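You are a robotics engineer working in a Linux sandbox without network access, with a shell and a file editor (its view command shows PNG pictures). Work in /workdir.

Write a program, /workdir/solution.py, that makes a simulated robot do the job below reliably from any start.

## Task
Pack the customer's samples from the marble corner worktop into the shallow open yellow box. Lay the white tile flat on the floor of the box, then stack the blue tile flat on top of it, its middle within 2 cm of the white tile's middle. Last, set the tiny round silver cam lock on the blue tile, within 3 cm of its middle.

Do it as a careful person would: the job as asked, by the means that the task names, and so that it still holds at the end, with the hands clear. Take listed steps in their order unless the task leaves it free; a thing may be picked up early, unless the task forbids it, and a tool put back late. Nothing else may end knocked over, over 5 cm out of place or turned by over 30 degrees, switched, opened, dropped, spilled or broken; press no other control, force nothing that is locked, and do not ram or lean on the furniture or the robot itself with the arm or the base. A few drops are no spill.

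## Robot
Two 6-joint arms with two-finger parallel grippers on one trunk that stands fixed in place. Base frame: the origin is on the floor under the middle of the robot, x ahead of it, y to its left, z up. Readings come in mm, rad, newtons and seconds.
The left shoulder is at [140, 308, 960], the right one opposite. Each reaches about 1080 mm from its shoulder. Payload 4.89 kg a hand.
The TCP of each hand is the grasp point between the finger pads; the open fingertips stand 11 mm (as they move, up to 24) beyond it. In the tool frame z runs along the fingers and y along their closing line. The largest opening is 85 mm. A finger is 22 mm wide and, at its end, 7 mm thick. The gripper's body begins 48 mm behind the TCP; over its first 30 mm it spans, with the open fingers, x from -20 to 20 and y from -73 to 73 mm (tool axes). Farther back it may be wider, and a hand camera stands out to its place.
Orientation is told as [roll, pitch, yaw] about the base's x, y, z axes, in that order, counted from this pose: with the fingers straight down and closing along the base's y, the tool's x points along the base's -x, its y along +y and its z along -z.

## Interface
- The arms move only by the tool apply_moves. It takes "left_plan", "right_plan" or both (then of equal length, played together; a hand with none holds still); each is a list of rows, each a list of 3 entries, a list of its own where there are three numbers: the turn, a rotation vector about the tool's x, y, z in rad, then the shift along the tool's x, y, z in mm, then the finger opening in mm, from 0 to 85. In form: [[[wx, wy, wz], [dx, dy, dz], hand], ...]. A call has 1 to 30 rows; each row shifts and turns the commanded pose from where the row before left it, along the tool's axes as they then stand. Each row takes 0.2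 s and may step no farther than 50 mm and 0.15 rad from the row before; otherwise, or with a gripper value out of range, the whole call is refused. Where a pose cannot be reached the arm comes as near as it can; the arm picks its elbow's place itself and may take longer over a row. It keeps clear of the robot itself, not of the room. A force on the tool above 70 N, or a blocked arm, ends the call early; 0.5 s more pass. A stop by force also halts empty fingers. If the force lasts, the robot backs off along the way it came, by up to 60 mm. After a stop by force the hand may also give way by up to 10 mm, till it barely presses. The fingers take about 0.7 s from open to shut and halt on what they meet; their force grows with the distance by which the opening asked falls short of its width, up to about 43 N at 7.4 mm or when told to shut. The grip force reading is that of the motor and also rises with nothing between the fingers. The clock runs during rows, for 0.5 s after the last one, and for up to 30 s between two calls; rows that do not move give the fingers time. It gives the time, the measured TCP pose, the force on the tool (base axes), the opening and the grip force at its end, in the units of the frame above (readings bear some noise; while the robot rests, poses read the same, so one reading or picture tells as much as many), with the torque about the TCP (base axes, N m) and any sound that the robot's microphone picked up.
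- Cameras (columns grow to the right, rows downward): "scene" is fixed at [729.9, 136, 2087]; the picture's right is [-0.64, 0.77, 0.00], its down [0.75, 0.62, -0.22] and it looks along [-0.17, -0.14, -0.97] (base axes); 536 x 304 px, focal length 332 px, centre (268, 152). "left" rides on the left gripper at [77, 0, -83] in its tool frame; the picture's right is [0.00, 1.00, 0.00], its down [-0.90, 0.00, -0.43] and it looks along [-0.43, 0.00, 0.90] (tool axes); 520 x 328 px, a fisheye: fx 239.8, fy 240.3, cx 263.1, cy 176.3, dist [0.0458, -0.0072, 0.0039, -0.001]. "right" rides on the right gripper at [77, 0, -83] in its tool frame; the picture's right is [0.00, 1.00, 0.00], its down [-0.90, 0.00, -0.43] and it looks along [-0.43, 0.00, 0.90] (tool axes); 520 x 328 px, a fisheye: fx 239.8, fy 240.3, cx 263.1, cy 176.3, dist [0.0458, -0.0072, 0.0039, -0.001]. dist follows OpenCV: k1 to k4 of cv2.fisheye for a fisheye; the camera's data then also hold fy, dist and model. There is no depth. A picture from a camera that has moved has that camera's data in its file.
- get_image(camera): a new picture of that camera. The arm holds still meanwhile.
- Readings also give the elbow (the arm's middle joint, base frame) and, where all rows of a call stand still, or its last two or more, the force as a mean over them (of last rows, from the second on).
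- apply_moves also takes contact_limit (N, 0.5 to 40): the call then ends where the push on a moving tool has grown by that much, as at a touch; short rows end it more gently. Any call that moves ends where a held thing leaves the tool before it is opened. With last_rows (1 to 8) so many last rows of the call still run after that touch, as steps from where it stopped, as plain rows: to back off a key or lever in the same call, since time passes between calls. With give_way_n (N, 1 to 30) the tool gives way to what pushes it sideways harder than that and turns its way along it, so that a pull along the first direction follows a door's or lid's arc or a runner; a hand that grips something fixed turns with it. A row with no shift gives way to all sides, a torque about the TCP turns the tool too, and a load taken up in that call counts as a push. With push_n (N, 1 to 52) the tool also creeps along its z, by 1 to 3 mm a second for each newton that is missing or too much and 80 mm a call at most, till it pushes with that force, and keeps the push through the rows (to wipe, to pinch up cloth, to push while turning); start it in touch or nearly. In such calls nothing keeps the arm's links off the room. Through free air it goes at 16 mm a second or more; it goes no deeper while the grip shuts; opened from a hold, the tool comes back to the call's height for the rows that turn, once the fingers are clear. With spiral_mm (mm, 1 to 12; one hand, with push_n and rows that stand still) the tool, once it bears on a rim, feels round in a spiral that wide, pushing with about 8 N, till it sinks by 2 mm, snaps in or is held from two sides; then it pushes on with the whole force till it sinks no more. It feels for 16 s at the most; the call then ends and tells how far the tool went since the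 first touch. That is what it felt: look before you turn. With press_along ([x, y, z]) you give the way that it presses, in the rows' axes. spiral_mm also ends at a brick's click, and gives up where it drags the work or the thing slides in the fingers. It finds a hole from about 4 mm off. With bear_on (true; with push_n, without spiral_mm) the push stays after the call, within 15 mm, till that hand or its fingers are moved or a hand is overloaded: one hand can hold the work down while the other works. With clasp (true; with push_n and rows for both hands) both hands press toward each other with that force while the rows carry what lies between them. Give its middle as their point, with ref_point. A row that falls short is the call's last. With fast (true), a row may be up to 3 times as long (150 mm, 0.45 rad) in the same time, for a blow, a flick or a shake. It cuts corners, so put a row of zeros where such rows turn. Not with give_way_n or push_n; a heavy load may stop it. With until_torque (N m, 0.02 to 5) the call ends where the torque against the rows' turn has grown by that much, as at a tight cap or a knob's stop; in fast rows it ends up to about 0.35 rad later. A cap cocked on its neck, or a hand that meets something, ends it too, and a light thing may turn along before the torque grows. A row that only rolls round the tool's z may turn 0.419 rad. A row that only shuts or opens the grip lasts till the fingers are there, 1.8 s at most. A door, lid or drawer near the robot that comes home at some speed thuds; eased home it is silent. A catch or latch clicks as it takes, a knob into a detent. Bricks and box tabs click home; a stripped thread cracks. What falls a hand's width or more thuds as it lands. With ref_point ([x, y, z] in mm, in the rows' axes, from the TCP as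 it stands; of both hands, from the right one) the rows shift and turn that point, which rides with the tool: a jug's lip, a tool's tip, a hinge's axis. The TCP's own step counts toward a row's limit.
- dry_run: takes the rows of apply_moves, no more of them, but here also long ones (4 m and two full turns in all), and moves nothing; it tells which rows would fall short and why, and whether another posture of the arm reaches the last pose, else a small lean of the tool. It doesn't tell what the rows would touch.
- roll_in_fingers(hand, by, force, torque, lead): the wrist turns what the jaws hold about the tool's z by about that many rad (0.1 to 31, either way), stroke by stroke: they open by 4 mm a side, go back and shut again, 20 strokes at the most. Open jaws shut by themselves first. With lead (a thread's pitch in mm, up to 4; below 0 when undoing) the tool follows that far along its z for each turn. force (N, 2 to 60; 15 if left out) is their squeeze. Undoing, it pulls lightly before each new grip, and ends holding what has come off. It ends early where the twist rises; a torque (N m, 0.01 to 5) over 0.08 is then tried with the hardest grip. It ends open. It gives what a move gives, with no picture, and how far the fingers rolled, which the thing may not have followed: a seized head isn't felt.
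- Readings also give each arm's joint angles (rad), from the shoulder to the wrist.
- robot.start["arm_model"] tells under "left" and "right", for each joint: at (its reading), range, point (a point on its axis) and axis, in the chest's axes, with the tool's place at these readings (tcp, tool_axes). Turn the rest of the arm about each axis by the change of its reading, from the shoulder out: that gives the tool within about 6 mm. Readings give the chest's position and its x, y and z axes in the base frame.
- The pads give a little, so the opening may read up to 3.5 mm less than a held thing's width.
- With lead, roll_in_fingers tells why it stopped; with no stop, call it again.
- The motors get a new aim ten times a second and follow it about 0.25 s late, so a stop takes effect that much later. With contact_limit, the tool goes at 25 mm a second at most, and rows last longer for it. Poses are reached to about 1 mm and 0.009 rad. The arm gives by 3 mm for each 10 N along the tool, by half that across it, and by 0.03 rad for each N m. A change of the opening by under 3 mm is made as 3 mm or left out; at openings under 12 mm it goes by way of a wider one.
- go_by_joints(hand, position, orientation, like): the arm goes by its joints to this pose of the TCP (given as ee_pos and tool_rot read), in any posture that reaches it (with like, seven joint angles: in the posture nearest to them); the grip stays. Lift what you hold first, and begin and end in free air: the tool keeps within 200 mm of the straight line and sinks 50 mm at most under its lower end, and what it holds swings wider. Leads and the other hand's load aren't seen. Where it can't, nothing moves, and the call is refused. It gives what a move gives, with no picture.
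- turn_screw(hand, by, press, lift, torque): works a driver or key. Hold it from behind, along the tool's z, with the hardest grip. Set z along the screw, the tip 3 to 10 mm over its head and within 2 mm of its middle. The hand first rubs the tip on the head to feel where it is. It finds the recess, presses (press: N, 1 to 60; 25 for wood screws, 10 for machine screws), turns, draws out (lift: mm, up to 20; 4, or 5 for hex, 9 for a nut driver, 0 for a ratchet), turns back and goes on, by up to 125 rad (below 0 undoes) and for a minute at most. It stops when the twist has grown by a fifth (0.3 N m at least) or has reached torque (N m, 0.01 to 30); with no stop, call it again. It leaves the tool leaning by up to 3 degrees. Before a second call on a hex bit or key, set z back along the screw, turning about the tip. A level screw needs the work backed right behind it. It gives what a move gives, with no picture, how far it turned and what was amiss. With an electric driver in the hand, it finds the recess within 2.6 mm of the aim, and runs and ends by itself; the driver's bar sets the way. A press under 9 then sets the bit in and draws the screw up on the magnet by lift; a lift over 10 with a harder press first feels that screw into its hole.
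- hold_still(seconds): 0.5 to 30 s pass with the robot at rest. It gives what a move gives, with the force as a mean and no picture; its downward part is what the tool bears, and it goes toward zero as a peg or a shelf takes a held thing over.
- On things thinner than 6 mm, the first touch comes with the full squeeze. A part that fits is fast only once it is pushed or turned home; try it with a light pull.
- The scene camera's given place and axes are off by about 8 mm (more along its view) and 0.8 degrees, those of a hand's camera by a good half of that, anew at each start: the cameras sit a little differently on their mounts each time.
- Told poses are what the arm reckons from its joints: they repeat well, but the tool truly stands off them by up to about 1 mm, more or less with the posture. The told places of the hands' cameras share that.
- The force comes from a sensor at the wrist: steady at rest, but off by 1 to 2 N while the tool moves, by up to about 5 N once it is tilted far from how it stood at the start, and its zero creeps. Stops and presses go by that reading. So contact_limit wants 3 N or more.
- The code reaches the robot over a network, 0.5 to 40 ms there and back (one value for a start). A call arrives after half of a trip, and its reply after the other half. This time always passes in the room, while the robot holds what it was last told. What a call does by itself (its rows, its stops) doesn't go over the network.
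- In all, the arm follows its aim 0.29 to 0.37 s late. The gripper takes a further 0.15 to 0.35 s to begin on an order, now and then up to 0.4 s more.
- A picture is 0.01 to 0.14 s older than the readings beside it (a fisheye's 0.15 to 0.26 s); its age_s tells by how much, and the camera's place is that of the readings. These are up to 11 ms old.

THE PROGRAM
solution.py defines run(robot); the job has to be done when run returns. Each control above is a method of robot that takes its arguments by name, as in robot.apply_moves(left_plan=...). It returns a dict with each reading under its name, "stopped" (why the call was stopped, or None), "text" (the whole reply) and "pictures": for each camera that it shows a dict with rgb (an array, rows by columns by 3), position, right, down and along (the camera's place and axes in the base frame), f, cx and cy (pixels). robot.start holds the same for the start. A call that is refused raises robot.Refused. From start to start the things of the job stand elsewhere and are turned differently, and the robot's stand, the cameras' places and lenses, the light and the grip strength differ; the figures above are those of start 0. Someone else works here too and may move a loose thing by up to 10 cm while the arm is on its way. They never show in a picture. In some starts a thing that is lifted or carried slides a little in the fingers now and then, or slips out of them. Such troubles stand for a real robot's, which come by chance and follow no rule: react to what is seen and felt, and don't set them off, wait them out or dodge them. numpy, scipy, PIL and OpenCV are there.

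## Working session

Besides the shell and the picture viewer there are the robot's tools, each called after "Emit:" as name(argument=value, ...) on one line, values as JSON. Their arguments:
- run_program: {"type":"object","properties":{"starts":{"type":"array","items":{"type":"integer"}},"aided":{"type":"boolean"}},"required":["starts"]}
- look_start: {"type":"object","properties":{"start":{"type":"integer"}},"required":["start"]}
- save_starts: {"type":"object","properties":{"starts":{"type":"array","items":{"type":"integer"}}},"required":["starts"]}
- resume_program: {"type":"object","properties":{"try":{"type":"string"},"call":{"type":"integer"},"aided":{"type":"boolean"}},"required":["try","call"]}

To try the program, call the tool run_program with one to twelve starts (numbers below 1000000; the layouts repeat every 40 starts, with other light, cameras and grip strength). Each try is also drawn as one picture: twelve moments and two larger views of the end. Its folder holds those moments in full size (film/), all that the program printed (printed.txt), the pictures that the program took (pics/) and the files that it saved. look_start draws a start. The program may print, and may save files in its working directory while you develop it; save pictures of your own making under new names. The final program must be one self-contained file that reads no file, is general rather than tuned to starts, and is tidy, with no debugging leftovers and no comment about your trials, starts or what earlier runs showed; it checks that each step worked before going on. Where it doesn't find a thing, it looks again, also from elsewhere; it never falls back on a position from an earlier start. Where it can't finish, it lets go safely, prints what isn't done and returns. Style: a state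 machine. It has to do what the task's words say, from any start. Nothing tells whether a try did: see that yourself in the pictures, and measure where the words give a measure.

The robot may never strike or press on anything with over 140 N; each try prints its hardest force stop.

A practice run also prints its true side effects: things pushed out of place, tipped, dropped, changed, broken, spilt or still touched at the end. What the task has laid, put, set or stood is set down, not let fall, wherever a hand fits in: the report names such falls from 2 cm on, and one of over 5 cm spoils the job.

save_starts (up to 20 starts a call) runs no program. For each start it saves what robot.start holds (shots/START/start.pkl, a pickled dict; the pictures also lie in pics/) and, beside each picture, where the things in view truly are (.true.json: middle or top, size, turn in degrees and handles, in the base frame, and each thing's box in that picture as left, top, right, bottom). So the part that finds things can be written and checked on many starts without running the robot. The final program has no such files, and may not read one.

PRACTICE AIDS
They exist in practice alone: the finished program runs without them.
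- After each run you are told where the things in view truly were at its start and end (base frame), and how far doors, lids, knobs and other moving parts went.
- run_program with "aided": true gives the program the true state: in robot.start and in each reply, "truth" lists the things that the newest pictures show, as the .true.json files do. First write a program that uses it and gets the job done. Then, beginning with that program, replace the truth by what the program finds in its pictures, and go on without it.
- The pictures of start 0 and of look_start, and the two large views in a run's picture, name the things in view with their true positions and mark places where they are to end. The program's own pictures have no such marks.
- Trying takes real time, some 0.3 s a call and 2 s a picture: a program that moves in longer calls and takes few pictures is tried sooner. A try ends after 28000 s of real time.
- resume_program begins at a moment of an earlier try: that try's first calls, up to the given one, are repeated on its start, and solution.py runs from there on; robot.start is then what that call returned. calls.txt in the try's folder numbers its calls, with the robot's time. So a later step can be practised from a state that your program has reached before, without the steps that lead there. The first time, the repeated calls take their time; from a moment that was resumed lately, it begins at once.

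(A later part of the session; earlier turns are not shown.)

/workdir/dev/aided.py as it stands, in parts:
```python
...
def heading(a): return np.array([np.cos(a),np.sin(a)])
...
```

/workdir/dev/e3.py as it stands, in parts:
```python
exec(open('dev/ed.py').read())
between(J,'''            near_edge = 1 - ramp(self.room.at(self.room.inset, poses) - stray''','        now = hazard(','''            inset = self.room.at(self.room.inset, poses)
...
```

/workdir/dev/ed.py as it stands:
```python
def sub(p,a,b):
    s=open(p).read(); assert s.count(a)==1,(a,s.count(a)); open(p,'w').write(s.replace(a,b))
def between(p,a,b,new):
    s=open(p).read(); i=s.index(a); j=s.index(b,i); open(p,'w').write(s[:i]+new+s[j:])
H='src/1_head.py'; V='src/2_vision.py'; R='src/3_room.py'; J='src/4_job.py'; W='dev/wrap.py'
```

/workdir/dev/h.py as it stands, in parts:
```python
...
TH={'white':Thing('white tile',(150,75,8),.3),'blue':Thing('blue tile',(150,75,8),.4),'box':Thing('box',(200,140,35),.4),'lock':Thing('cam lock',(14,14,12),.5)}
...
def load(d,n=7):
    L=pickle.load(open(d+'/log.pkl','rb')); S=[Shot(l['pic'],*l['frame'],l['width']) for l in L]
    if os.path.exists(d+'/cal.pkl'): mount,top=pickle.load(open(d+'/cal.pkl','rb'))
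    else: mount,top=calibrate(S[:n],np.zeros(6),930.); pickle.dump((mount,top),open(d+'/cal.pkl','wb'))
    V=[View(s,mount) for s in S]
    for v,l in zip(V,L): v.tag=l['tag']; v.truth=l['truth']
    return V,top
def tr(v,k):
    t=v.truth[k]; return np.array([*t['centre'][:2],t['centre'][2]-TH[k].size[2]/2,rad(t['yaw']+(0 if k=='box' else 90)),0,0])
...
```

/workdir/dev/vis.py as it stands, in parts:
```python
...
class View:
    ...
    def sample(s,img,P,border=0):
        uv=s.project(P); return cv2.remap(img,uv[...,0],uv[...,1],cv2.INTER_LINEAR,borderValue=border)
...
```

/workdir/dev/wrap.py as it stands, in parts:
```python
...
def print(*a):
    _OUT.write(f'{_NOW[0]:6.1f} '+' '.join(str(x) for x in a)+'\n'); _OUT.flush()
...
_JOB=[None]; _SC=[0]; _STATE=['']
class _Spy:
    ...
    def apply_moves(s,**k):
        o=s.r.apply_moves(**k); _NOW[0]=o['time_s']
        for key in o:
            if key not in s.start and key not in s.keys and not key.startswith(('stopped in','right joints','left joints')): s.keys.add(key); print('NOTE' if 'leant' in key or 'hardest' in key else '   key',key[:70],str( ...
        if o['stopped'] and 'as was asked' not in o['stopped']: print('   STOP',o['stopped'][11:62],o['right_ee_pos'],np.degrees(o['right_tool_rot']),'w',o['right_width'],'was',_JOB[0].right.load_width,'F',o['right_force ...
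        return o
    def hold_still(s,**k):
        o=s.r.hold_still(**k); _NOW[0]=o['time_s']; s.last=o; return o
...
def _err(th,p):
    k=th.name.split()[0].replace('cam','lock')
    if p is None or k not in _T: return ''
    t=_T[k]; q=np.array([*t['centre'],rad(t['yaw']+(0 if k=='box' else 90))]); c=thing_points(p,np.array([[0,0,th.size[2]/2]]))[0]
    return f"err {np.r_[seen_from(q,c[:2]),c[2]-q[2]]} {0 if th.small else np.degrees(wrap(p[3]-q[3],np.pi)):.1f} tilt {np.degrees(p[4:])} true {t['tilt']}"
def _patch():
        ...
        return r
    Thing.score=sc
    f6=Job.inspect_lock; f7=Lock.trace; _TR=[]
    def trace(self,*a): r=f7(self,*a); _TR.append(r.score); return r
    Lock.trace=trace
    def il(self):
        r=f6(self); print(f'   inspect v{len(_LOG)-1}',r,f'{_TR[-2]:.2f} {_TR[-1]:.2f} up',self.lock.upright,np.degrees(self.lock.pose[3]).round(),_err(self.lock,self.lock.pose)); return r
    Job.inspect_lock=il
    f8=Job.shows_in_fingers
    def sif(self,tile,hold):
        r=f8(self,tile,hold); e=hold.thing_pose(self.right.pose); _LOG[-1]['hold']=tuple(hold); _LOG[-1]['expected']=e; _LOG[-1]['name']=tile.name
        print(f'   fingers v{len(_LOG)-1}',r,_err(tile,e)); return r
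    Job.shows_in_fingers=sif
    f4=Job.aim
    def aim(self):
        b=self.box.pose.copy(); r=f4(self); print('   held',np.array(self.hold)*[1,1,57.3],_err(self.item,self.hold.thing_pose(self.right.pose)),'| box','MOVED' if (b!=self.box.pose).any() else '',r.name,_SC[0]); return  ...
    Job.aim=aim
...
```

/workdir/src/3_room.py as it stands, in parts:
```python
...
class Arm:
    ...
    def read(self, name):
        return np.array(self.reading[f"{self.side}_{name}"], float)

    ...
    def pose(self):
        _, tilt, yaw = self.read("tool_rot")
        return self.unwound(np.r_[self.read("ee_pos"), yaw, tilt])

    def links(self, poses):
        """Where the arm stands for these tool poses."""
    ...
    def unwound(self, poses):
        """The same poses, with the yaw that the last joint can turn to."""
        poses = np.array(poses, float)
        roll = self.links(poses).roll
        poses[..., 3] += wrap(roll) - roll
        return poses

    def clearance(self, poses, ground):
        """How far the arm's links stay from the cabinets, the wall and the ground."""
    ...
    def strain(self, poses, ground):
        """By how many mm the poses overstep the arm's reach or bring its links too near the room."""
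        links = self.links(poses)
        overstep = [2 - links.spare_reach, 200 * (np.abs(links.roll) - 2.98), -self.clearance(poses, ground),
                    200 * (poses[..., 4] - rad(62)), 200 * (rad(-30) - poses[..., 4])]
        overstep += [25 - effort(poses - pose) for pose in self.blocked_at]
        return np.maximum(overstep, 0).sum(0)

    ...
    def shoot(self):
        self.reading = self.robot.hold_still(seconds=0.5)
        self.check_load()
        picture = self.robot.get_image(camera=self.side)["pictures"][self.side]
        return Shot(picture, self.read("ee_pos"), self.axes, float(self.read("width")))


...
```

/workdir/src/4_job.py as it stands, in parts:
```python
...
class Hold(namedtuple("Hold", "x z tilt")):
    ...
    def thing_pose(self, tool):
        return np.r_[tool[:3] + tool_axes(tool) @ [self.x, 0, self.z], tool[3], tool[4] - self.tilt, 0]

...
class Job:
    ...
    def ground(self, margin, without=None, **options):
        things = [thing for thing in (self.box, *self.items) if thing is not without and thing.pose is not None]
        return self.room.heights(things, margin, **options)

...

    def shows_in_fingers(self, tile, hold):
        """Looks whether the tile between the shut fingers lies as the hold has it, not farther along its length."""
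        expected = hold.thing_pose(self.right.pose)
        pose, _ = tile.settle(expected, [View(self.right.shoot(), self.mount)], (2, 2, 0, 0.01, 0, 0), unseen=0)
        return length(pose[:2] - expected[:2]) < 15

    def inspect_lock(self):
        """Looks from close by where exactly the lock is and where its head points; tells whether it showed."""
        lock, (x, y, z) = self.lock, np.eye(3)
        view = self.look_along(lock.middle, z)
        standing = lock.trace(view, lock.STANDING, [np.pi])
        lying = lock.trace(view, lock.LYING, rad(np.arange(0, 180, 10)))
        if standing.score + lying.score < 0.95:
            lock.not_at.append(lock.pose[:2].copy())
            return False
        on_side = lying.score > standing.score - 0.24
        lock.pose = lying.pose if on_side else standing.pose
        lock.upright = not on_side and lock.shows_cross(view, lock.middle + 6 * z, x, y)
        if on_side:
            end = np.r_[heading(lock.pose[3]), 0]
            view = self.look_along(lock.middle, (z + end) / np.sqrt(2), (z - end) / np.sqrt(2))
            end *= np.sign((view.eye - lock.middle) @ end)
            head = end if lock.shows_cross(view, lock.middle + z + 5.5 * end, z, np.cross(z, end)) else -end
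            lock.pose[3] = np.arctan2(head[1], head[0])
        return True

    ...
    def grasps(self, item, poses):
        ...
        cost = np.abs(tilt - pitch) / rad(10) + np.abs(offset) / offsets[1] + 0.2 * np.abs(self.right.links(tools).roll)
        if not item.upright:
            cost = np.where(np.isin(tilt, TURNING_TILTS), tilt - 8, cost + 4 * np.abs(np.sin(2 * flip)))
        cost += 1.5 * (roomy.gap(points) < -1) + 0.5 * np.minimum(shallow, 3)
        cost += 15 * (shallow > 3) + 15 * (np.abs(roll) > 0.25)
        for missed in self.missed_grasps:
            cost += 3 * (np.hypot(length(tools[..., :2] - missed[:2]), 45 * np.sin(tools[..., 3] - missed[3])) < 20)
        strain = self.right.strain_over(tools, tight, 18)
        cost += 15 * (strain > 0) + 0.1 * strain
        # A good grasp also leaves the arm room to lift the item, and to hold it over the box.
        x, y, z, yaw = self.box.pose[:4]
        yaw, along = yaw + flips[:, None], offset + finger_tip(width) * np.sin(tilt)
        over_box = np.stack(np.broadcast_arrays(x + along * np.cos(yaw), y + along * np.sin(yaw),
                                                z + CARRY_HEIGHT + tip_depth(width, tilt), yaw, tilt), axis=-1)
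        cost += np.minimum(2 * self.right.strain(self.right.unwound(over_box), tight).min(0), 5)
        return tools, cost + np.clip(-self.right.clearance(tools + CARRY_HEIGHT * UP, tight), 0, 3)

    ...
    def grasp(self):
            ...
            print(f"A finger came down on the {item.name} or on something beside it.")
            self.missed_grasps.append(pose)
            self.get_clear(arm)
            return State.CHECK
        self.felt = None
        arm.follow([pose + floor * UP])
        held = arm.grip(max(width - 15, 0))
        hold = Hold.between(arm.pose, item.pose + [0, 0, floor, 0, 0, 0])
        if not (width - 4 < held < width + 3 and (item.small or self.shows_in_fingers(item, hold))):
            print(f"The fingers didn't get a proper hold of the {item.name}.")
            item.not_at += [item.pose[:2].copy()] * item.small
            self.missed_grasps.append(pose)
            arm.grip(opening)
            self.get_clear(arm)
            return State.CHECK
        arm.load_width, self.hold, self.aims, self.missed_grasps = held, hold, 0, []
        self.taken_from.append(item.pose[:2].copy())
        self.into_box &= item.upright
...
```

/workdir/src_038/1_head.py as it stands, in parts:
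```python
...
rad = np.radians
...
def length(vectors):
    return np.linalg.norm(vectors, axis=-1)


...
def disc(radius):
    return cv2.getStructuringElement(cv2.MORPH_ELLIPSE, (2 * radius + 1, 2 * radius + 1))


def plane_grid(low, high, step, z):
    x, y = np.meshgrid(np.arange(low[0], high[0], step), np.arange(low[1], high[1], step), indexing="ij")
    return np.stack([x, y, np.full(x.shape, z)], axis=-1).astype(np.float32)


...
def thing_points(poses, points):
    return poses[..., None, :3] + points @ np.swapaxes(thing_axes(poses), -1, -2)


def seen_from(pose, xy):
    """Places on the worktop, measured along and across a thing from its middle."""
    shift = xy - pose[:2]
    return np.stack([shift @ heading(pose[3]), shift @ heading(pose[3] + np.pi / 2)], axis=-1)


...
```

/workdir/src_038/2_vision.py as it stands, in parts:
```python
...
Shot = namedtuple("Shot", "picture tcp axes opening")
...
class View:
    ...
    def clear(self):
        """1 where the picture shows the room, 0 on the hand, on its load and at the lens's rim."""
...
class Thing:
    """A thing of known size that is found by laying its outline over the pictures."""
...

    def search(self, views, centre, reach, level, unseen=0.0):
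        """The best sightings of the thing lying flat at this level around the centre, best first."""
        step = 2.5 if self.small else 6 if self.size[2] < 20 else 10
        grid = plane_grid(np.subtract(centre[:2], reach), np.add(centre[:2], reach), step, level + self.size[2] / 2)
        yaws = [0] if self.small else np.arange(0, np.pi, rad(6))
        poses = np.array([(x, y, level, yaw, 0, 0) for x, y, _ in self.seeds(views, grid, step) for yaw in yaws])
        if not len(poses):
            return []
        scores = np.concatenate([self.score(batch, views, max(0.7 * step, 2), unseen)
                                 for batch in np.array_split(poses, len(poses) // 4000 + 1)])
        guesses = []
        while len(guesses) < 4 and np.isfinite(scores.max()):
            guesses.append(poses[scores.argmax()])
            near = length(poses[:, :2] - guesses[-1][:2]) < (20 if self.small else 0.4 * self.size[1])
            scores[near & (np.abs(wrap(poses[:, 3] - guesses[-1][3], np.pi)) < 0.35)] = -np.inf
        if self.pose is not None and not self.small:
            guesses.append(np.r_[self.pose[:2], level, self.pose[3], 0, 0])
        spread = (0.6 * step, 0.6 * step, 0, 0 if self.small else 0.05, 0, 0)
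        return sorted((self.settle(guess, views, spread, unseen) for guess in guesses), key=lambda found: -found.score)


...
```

View /workdir/dev/o.png

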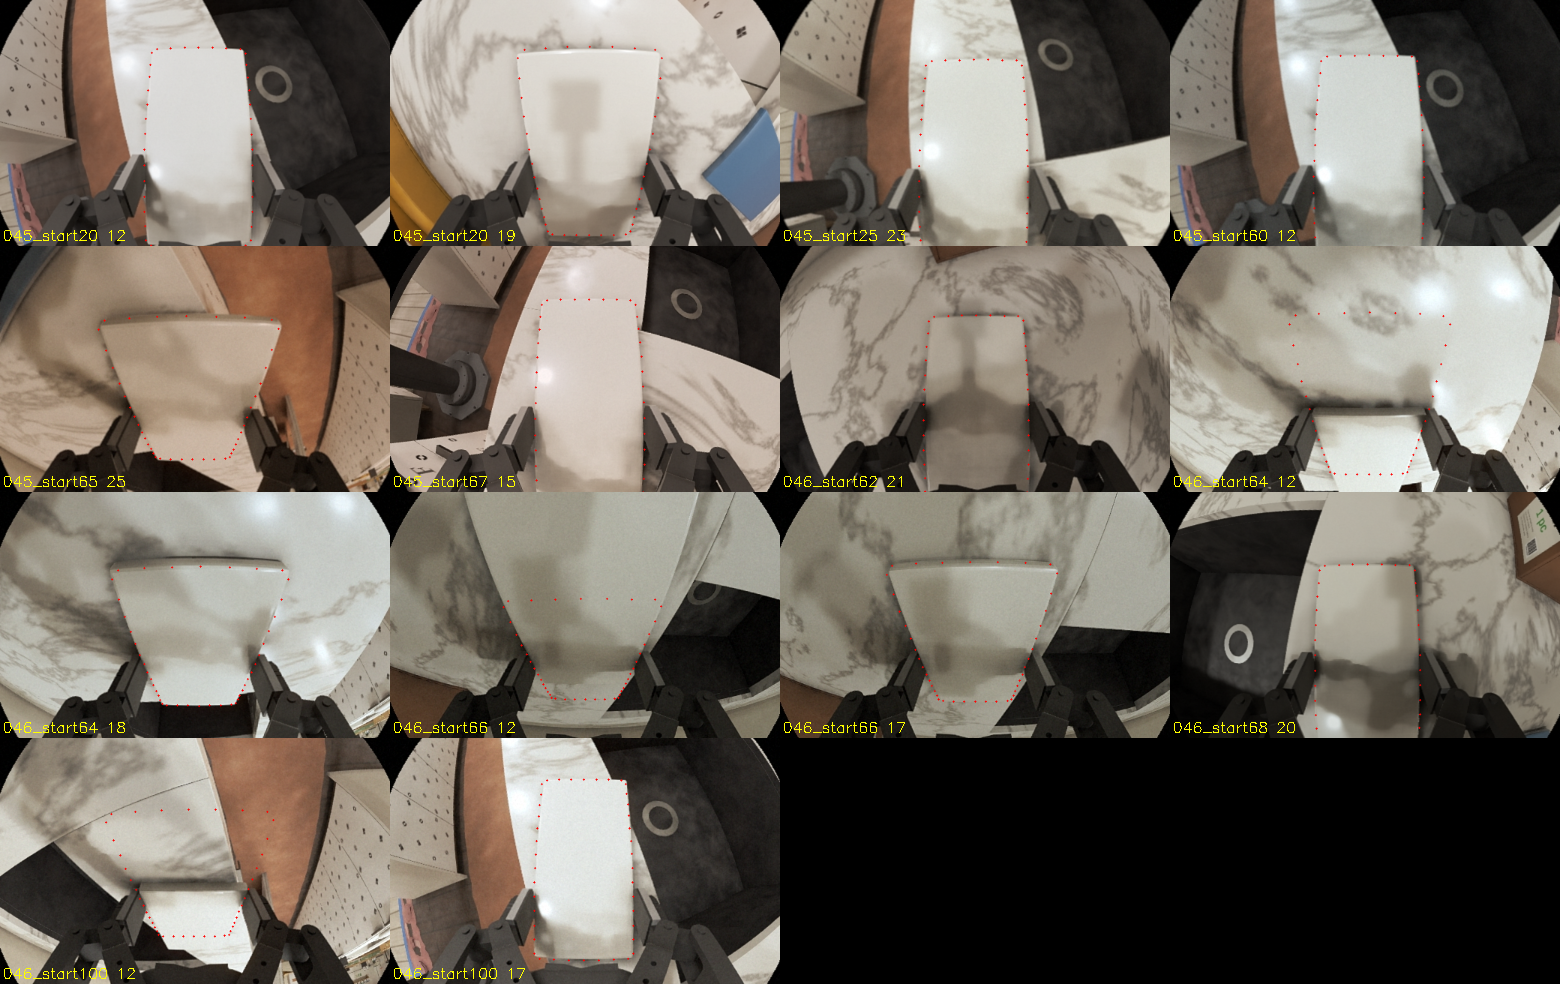

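```bash
cd /workdir && cat > solution.py <<'E'
import numpy as np
def run(robot):
    def show(tag,o): print(tag,o['right_ee_pos'],o['right_width'],'F',o['right_force'],'T',o['right_ft_torque'],{k:v for k,v in o.items() if 'right_mean' in k})
    show('start',robot.start)
    for i in range(3): show('still',robot.hold_still(seconds=.5))
    def mv(d,w): return robot.apply_moves(right_plan=[[[0,0,0],d,w]])
    z=robot.start['right_ee_pos'][2]
    for shift in (0,-30,-39,-30):
        mv([-shift,0,0],85); o=robot.hold_still(seconds=.5); show('above',o)
        mv([0,0,o['right_ee_pos'][2]-941.5],85); show('shut',mv([0,0,0],60)); show('up',mv([0,0,-12],60))
        for i in range(2): show('  held',robot.hold_still(seconds=.5))
        mv([0,0,12],60); mv([0,0,0],85); mv([0,0,-18],85)
E
```

```text
(no output)
```

Emit:
resume_program(try="runs/039_start29", call=57, aided=true)

```text
start 29: the program ran to its end; ended at 134 s after 43 calls; force stops 0; side effects: none; picture: runs/047_start29/film.png
truly, at the start (base frame, mm): wall tile middle [951.0, 21.0, 934.0], turned 134.0 degrees; kit tray top [568.0, -393.0, 934.0], turned -98.0 degrees; wall tile middle [720.0, -167.0, 934.0], turned -90.0 degrees; cam lock middle [661.0, -237.0, 936.0], turned -61.0 degrees; kit tray middle [568.0, -393.0, 947.0], turned -98.0 degrees; left base top drawer middle [548.0, -343.0, 787.0], slid to 0.0 (shut 0.0, open 380.0)
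truly, at the end (base frame, mm): wall tile middle [568.0, -395.0, 938.0], turned 172.0 degrees; kit tray top [568.0, -393.0, 934.0], turned -98.0 degrees; wall tile middle [651.0, -166.0, 934.0], turned -89.0 degrees; cam lock middle [661.0, -237.0, 936.0], turned -61.0 degrees; kit tray middle [568.0, -393.0, 947.0], turned -98.0 degrees; left base top drawer middle [548.0, -343.0, 787.0], slid to 0.0 (shut 0.0, open 380.0)
truly, parts that move: left base top drawer slides from 0 (shut) to 380 (open) mm: 0 at the start, 0 to 0 on the way, 0 at the end
06, 0.01] {'right_mean force': [-0.4, -0.43, 0.28]}
still [719.8, -165.4, 964.6] 85.2 F [-0.4, -0.4, 0.2] T [0.08, -0.06, 0.0] {'right_mean force': [-0.41, -0.39, 0.27]}
still [719.8, -165.4, 964.6] 85.2 F [-0.5, -0.3, 0.3] T [0.05, -0.08, 0.0] {'right_mean force': [-0.41, -0.39, 0.26]}
above [719.8, -165.4, 964.6] 85.2 F [-0.3, -0.5, 0.3] T [0.08, -0.05, 0.0] {'right_mean force': [-0.41, -0.4, 0.3]}
shut [719.8, -165.3, 945.1] 75.2 F [-1.3, -0.3, 7.6] T [0.16, -0.02, 0.04] {'right_mean force': [-1.23, -0.52, 5.43]}
up [720.0, -165.1, 952.7] 75.2 F [-0.9, -0.1, -1.5] T [0.03, -0.23, -0.01] {}
  held [720.3, -165.2, 953.2] 75.2 F [-0.7, 0.1, -1.8] T [-0.01, -0.22, -0.01] {'right_mean force': [-0.79, 0.05, -1.75]}
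  held [720.3, -165.1, 953.2] 75.2 F [-0.8, 0.0, -1.6] T [0.01, -0.22, -0.01] {'right_mean force': [-0.77, 0.05, -1.75]}
above [690.3, -165.6, 958.9] 85.2 F [0.3, 0.0, 0.2] T [-0.01, 0.03, -0.01] {'right_mean force': [0.25, 0.04, 0.17]}
shut [690.0, -164.7, 945.2] 75.5 F [-0.9, 1.6, 6.9] T [0.22, 0.05, -0.08] {'right_mean force': [-0.53, 1.59, 4.34]}
up [689.8, -165.7, 954.0] 75.5 F [0.1, -0.4, -1.8] T [0.05, -0.04, -0.02] {}
  held [689.8, -165.6, 954.0] 75.5 F [0.0, -0.5, -1.9] T [0.08, -0.06, -0.02] {'right_mean force': [0.08, -0.31, -1.88]}
  held [689.8, -165.6, 954.0] 75.5 F [-0.1, -0.4, -2.0] T [0.05, -0.08, -0.02] {'right_mean force': [0.09, -0.3, -1.89]}
above [650.8, -166.0, 960.0] 85.2 F [0.2, -0.3, 0.1] T [0.05, 0.03, -0.01] {'right_mean force': [0.25, -0.3, 0.12]}
shut [651.0, -165.7, 945.1] 75.2 F [-2.2, -0.4, 7.3] T [0.03, -0.02, -0.01] {'right_mean force': [-1.26, -0.28, 5.01]}
up [650.9, -165.7, 952.7] 75.2 F [0.0, -0.4, -2.2] T [0.07, -0.01, -0.01] {}
  held [650.6, -165.8, 953.3] 75.2 F [-0.1, -0.6, -2.1] T [0.08, -0.03, -0.01] {'right_mean force': [-0.07, -0.61, -2.08]}
  held [650.6, -165.8, 953.3] 75.2 F [0.0, -0.6, -2.1] T [0.09, 0.0, -0.01] {'right_mean force': [-0.03, -0.58, -2.16]}
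above [620.8, -166.6, 959.3] 85.2 F [-0.1, -0.2, -0.1] T [0.02, -0.03, 0.0] {'right_mean force': [-0.06, -0.19, -0.02]}
shut [620.9, -165.6, 945.1] 75.2 F [-1.3, -1.0, 6.5] T [0.09, 0.04, 0.0] {'right_mean force': [-0.69, -0.68, 4.09]}
up [620.3, -165.8, 953.5] 75.2 F [0.0, 0.2, -1.6] T [-0.01, 0.06, -0.02] {}
  held [620.5, -165.8, 953.6] 75.2 F [-0.1, 0.0, -1.7] T [0.0, 0.02, -0.02] {'right_mean force': [-0.03, 0.15, -1.79]}
  held [620.5, -165.8, 953.6] 75.2 F [-0.3, 0.4, -1.7] T [-0.06, 0.0, -0.01] {'right_mean force': [-0.04, 0.18, -1.76]}
```

```bash
cd /workdir && cat > dev/t5.py <<'E'
exec(open('/workdir/dev/h.py').read())
def prof(v,th,e):
    s=np.arange(-130,130.1,.5); t=np.linspace(-28,28,15)
    P=np.stack(np.broadcast_arrays(s[:,None],t,th.size[2]),-1)
    P=thing_points(e,P.reshape(-1,3)).reshape(P.shape)
    tone=v.sample(v.tones,P); clear=v.sample(v.clear,P)>.99
    # second difference: sharp lines, not soft shadows
    a=ndimage.gaussian_filter1d(tone,1.2,axis=0,order=1)*2; b=ndimage.gaussian_filter1d(tone,7,axis=0,order=1)*2
    d=a-b
    d*=cv2.erode(clear.astype(np.uint8),np.ones((9,1),np.uint8))[...,None]
    q=np.maximum(np.quantile(d,.25,axis=1),-np.quantile(d,.75,axis=1)).max(-1)
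    return s,np.maximum(q,0)
rows=[]
for d in sys.argv[1:]:
    L=pickle.load(open(d+'/log.pkl','rb')); mount,top=pickle.load(open(d+'/cal.pkl','rb'))
    for i,l in enumerate(L):
        if 'expected' not in l: continue
        v=View(Shot(l['pic'],*l['frame'],l['width']),mount); k=l['name'].split()[0]; th=TH[k]; e=l['expected']; v.truth=l['truth']
        off=seen_from(e,tr(v,k)[:2])[0]; s,q=prof(v,th,e)
        cam,far=[q[np.abs(s-off-x)<8].max(initial=0) for x in(-75,75)]
        null=(np.abs(np.abs(s-off)-75)>18)
        print(d[5:],i,k,f'tilt {np.degrees(l["hold"][2]):4.0f} off {off:4.0f} cam {cam*1000:4.0f} far {far*1000:4.0f} null {q[null].max()*1000:4.0f} at {s[null][q[null].argmax()]-off:.0f}')
E
python dev/t5.py runs/045_start* runs/046_start*
```

```text
045_start20 12 white tilt   34 off   -2 cam   25 far    0 null    3 at 48
045_start20 19 white tilt    0 off    1 cam  133 far    1 null    8 at -98
045_start20 23 blue tilt   -0 off    2 cam   36 far   41 null   11 at -99
045_start25 23 white tilt   35 off   -1 cam   25 far    0 null    4 at 45
045_start25 27 blue tilt  -10 off   -1 cam  210 far   52 null   19 at -97
045_start27 19 white tilt   20 off   -1 cam   18 far    0 null   13 at 57
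045_start27 23 blue tilt   -0 off    1 cam   42 far  116 null   28 at -3
045_start60 12 white tilt   35 off   -3 cam   39 far    0 null    4 at -100
045_start60 16 blue tilt    0 off    1 cam   45 far   83 null   14 at -2
045_start65 25 white tilt  -20 off   -0 cam  127 far    0 null    3 at -25
045_start65 29 blue tilt  -10 off    3 cam  181 far   49 null   21 at -101
045_start67 15 white tilt   35 off   -1 cam   22 far    0 null    8 at 56
045_start67 19 blue tilt    0 off    2 cam   75 far  114 null   15 at -6
046_start100 12 white tilt  -25 off   59 cam  131 far    0 null   14 at -95
046_start100 17 white tilt   35 off    1 cam   20 far    9 null    6 at -117
046_start100 21 blue tilt    0 off  -50 cam    0 far  196 null   13 at 53
046_start100 30 blue tilt    0 off    1 cam   39 far    0 null   13 at -3
046_start100 37 blue tilt    0 off    1 cam   61 far    0 null    5 at 4
046_start61 12 white tilt   -0 off  -57 cam    0 far  102 null    9 at -51
046_start61 18 white tilt    0 off    2 cam  111 far    0 null    4 at -96
046_start61 23 white tilt   -5 off    3 cam   92 far  105 null    3 at 14
046_start61 26 blue tilt  -10 off  -32 cam   28 far   81 null    8 at 27
046_start61 31 blue tilt    0 off    4 cam   91 far    0 null    4 at -126
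046_start62 21 white tilt   35 off   -1 cam  137 far    0 null    4 at 42
046_start62 25 blue tilt    0 off  -72 cam    0 far   52 null    3 at -25
046_start62 30 blue tilt    0 off    1 cam  200 far   15 null   12 at -98
046_start63 21 white tilt   35 off   -3 cam   52 far    0 null   16 at 22
046_start63 25 blue tilt    0 off  -30 cam  179 far  116 null    4 at 28
046_start63 30 blue tilt   -0 off    2 cam  112 far   55 null    9 at -113
046_start64 12 white tilt  -10 off   64 cam  133 far    0 null   14 at -165
046_start64 18 white tilt  -20 off   -1 cam  168 far  132 null    3 at -17
046_start64 22 blue tilt    0 off   61 cam  239 far    0 null   39 at 22
046_start64 27 blue tilt    0 off    0 cam   29 far   96 null   12 at 0
046_start64 32 blue tilt    0 off    1 cam  114 far   86 null   13 at -22
046_start66 12 white tilt  -25 off  -51 cam    0 far    1 null    3 at 5
046_start66 17 white tilt  -20 off    0 cam  105 far    4 null    6 at -20
046_start66 21 blue tilt    0 off  -76 cam    0 far   46 null    8 at -26
046_start66 26 blue tilt    0 off   -0 cam   61 far   27 null   10 at 1
046_start68 20 white tilt   35 off   -0 cam   61 far    0 null   13 at 11
046_start68 24 blue tilt    0 off  -49 cam    0 far  147 null    7 at 136
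046_start68 29 blue tilt    0 off    0 cam   52 far  116 null   11 at -100
046_start68 33 blue tilt   -0 off    1 cam   34 far  119 null   13 at 4
046_start69 20 white tilt   -0 off   -0 cam   92 far    0 null    8 at 36
046_start69 24 blue tilt    0 off   58 cam  201 far    0 null   43 at 10
046_start69 31 blue tilt   -0 off   -1 cam   41 far   45 null   19 at -2
```

```bash
cd /workdir && cat > dev/e4.py <<'E'
exec(open('dev/ed.py').read())
between(J,'    def shows_in_fingers(','    def inspect_lock(','')
sub(V,'''    def search(self, views''','''    def shows_end(self, pose, view):
        """Whether a straight edge runs across one end of the pose, and no much sharper one between its ends."""
        reach = self.size[:2] / 2 + (15, -9)
        grid = plane_grid(-reach, reach, 0.5, self.size[2])
        tones, clear = (view.sample(layer, thing_points(pose, grid)) for layer in (view.tones, view.clear))
        sharp, soft = (ndimage.gaussian_filter1d(tones, sigma, axis=0, order=1) for sigma in (1.2, 7))
        low, high = np.quantile((sharp - soft) * cv2.erode(clear, disc(4))[..., None], (0.25, 0.75), axis=1)
        edges, from_end = np.maximum(low, -high).max(-1), np.abs(grid[:, 0, 0]) - self.size[0] / 2
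        return edges[np.abs(from_end) < 10].max() > max(0.006, 0.6 * edges[from_end < -15].max())

    def search(self, views''')
sub(J,'''        if not (width - 4 < held < width + 3 and (item.small or self.shows_in_fingers(item, hold))):
''','''        gripped = width - 4 < held < width + 3
        if gripped and not item.small and len(self.missed_grasps) < 3:
            # The width doesn't tell whether the tile has been shifted along its length.
            gripped = item.shows_end(hold.thing_pose(arm.pose), View(arm.shoot(), self.mount))
        if not gripped:
''')
sub(J,'cost += 15 * (strain > 0) + 0.1 * strain','cost += 15 * (strain > 0) + 15 * (strain > 5) + 0.1 * strain')
between(W,'    f8=Job.shows_in_fingers','    f4=Job.aim','''    f8=Thing.shows_end
    def sif(self,e,view):
        r=f8(self,e,view); _LOG[-1]['expected']=e; _LOG[-1]['name']=self.name; _LOG[-1]['hold']=(0,0,_JOB[0].right.pose[4])
        print(f'   fingers v{len(_LOG)-1}',r,_err(self,e)); return r
    Thing.shows_end=sif
''')
E
python dev/e4.py; cat > dev/t6.py <<'E'
exec(open('/workdir/dev/h.py').read())
n=bad=0
for d in sys.argv[1:]:
    L=pickle.load(open(d+'/log.pkl','rb')); mount,top=pickle.load(open(d+'/cal.pkl','rb'))
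    for i,l in enumerate(L):
        if 'expected' not in l: continue
        v=View(Shot(l['pic'],*l['frame'],l['width']),mount); k=l['name'].split()[0]; th=TH[k]; e=l['expected']; v.truth=l['truth']
        off=seen_from(e,tr(v,k)[:2])[0]; ok=th.shows_end(e,v)
        fa=[s for s in(-80,-65,-50,-35,-22,22,35,50,65,80) if abs(off)<8 and th.shows_end(e+s*np.r_[heading(e[3]),0,0,0,0],v)]
        n+=1
        if ok!=(abs(off)<12) or fa: print(d,i,k,round(off),ok,'accepts wrong',fa)
print(n)
E
python dev/t6.py runs/045_start* runs/046_start*; cat > dev/t7.py <<'E'
exec(open('/workdir/dev/h.py').read())
class R: Refused=KeyError; start=pickle.load(open('shots/0/start.pkl','rb'))
job=Job(R); g=job.ground(0); a=job.right
p=np.array([[1011.6,-26.5,970.3,rad(183),rad(36.7)],[1012.5,-26.4,968.4,rad(183.3),rad(36.7)],[997.9,-25.6,945.3,rad(183.3),rad(34.9)]]); p=a.unwound(p); l=a.links(p); print(l.spare_reach,l.upper_arm_end,l.elbow,l.forearm_end,a.clearance(p,g))
for tilt in(0,20,35,47,55):
    P=a.unwound([(x,y,945,rad(yaw),rad(tilt)) for x in range(800,1130,6) for y in(-100,0,100,250) for yaw in range(120,250,10)]); ok=a.strain(P,g)==0
    l=a.links(P[ok]); i=l.upper_arm_end[:,2].argmin(); print(tilt,P[ok][i],l.spare_reach[i],l.upper_arm_end[i],l.forearm_end[i])
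E
python dev/t7.py
```

```text
runs/045_start25 23 white -1 True accepts wrong [-22]
runs/045_start27 19 white -1 True accepts wrong [-22]
runs/045_start27 23 blue 1 True accepts wrong [-80]
runs/046_start62 30 blue 1 True accepts wrong [80]
runs/046_start64 27 blue 0 True accepts wrong [-80, -65]
runs/046_start68 20 white 0 True accepts wrong [80]
45
[ 0.24 -0.02 11.55] [[ 418.77 -169.62 1045.6 ]
 [ 421.   -169.38 1034.84]
 [ 405.61 -172.35 1094.07]] [[ 458.12 -298.76 1045.6 ]
 [ 460.22 -298.56 1034.84]
 [ 445.35 -301.37 1094.07]] [[ 828.67 -185.84 1105.74]
 [ 829.5  -186.45 1103.78]
 [ 819.94 -185.98 1087.72]] [45.6  34.84 77.29]
0 [ 890.   -100.    945.      2.09    0.  ] 5.122367701237977 [ 414.57 -203.71 1122.03] [ 821.15 -252.35 1187.05]
20 [938.     0.   945.     3.14   0.35] 2.085433284933629 [ 399.6  -158.26 1082.1 ] [ 810.15 -157.69 1139.95]
35 [848.   250.   945.    -2.27   0.61] 2.5239462163243616 [ 348.7   -94.88 1058.42] [ 754.28  -14.15 1088.22]
47 [1040.      0.    945.     -2.62    0.82] 2.342130154110123 [ 436.92 -192.98 1031.59] [ 849.35 -234.88 1038.43]
55 [1022.      0.    945.     -2.09    0.96] 2.474997322305171 [ 459.21 -231.53 1022.01] [ 865.44 -314.37 1018.23]
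```

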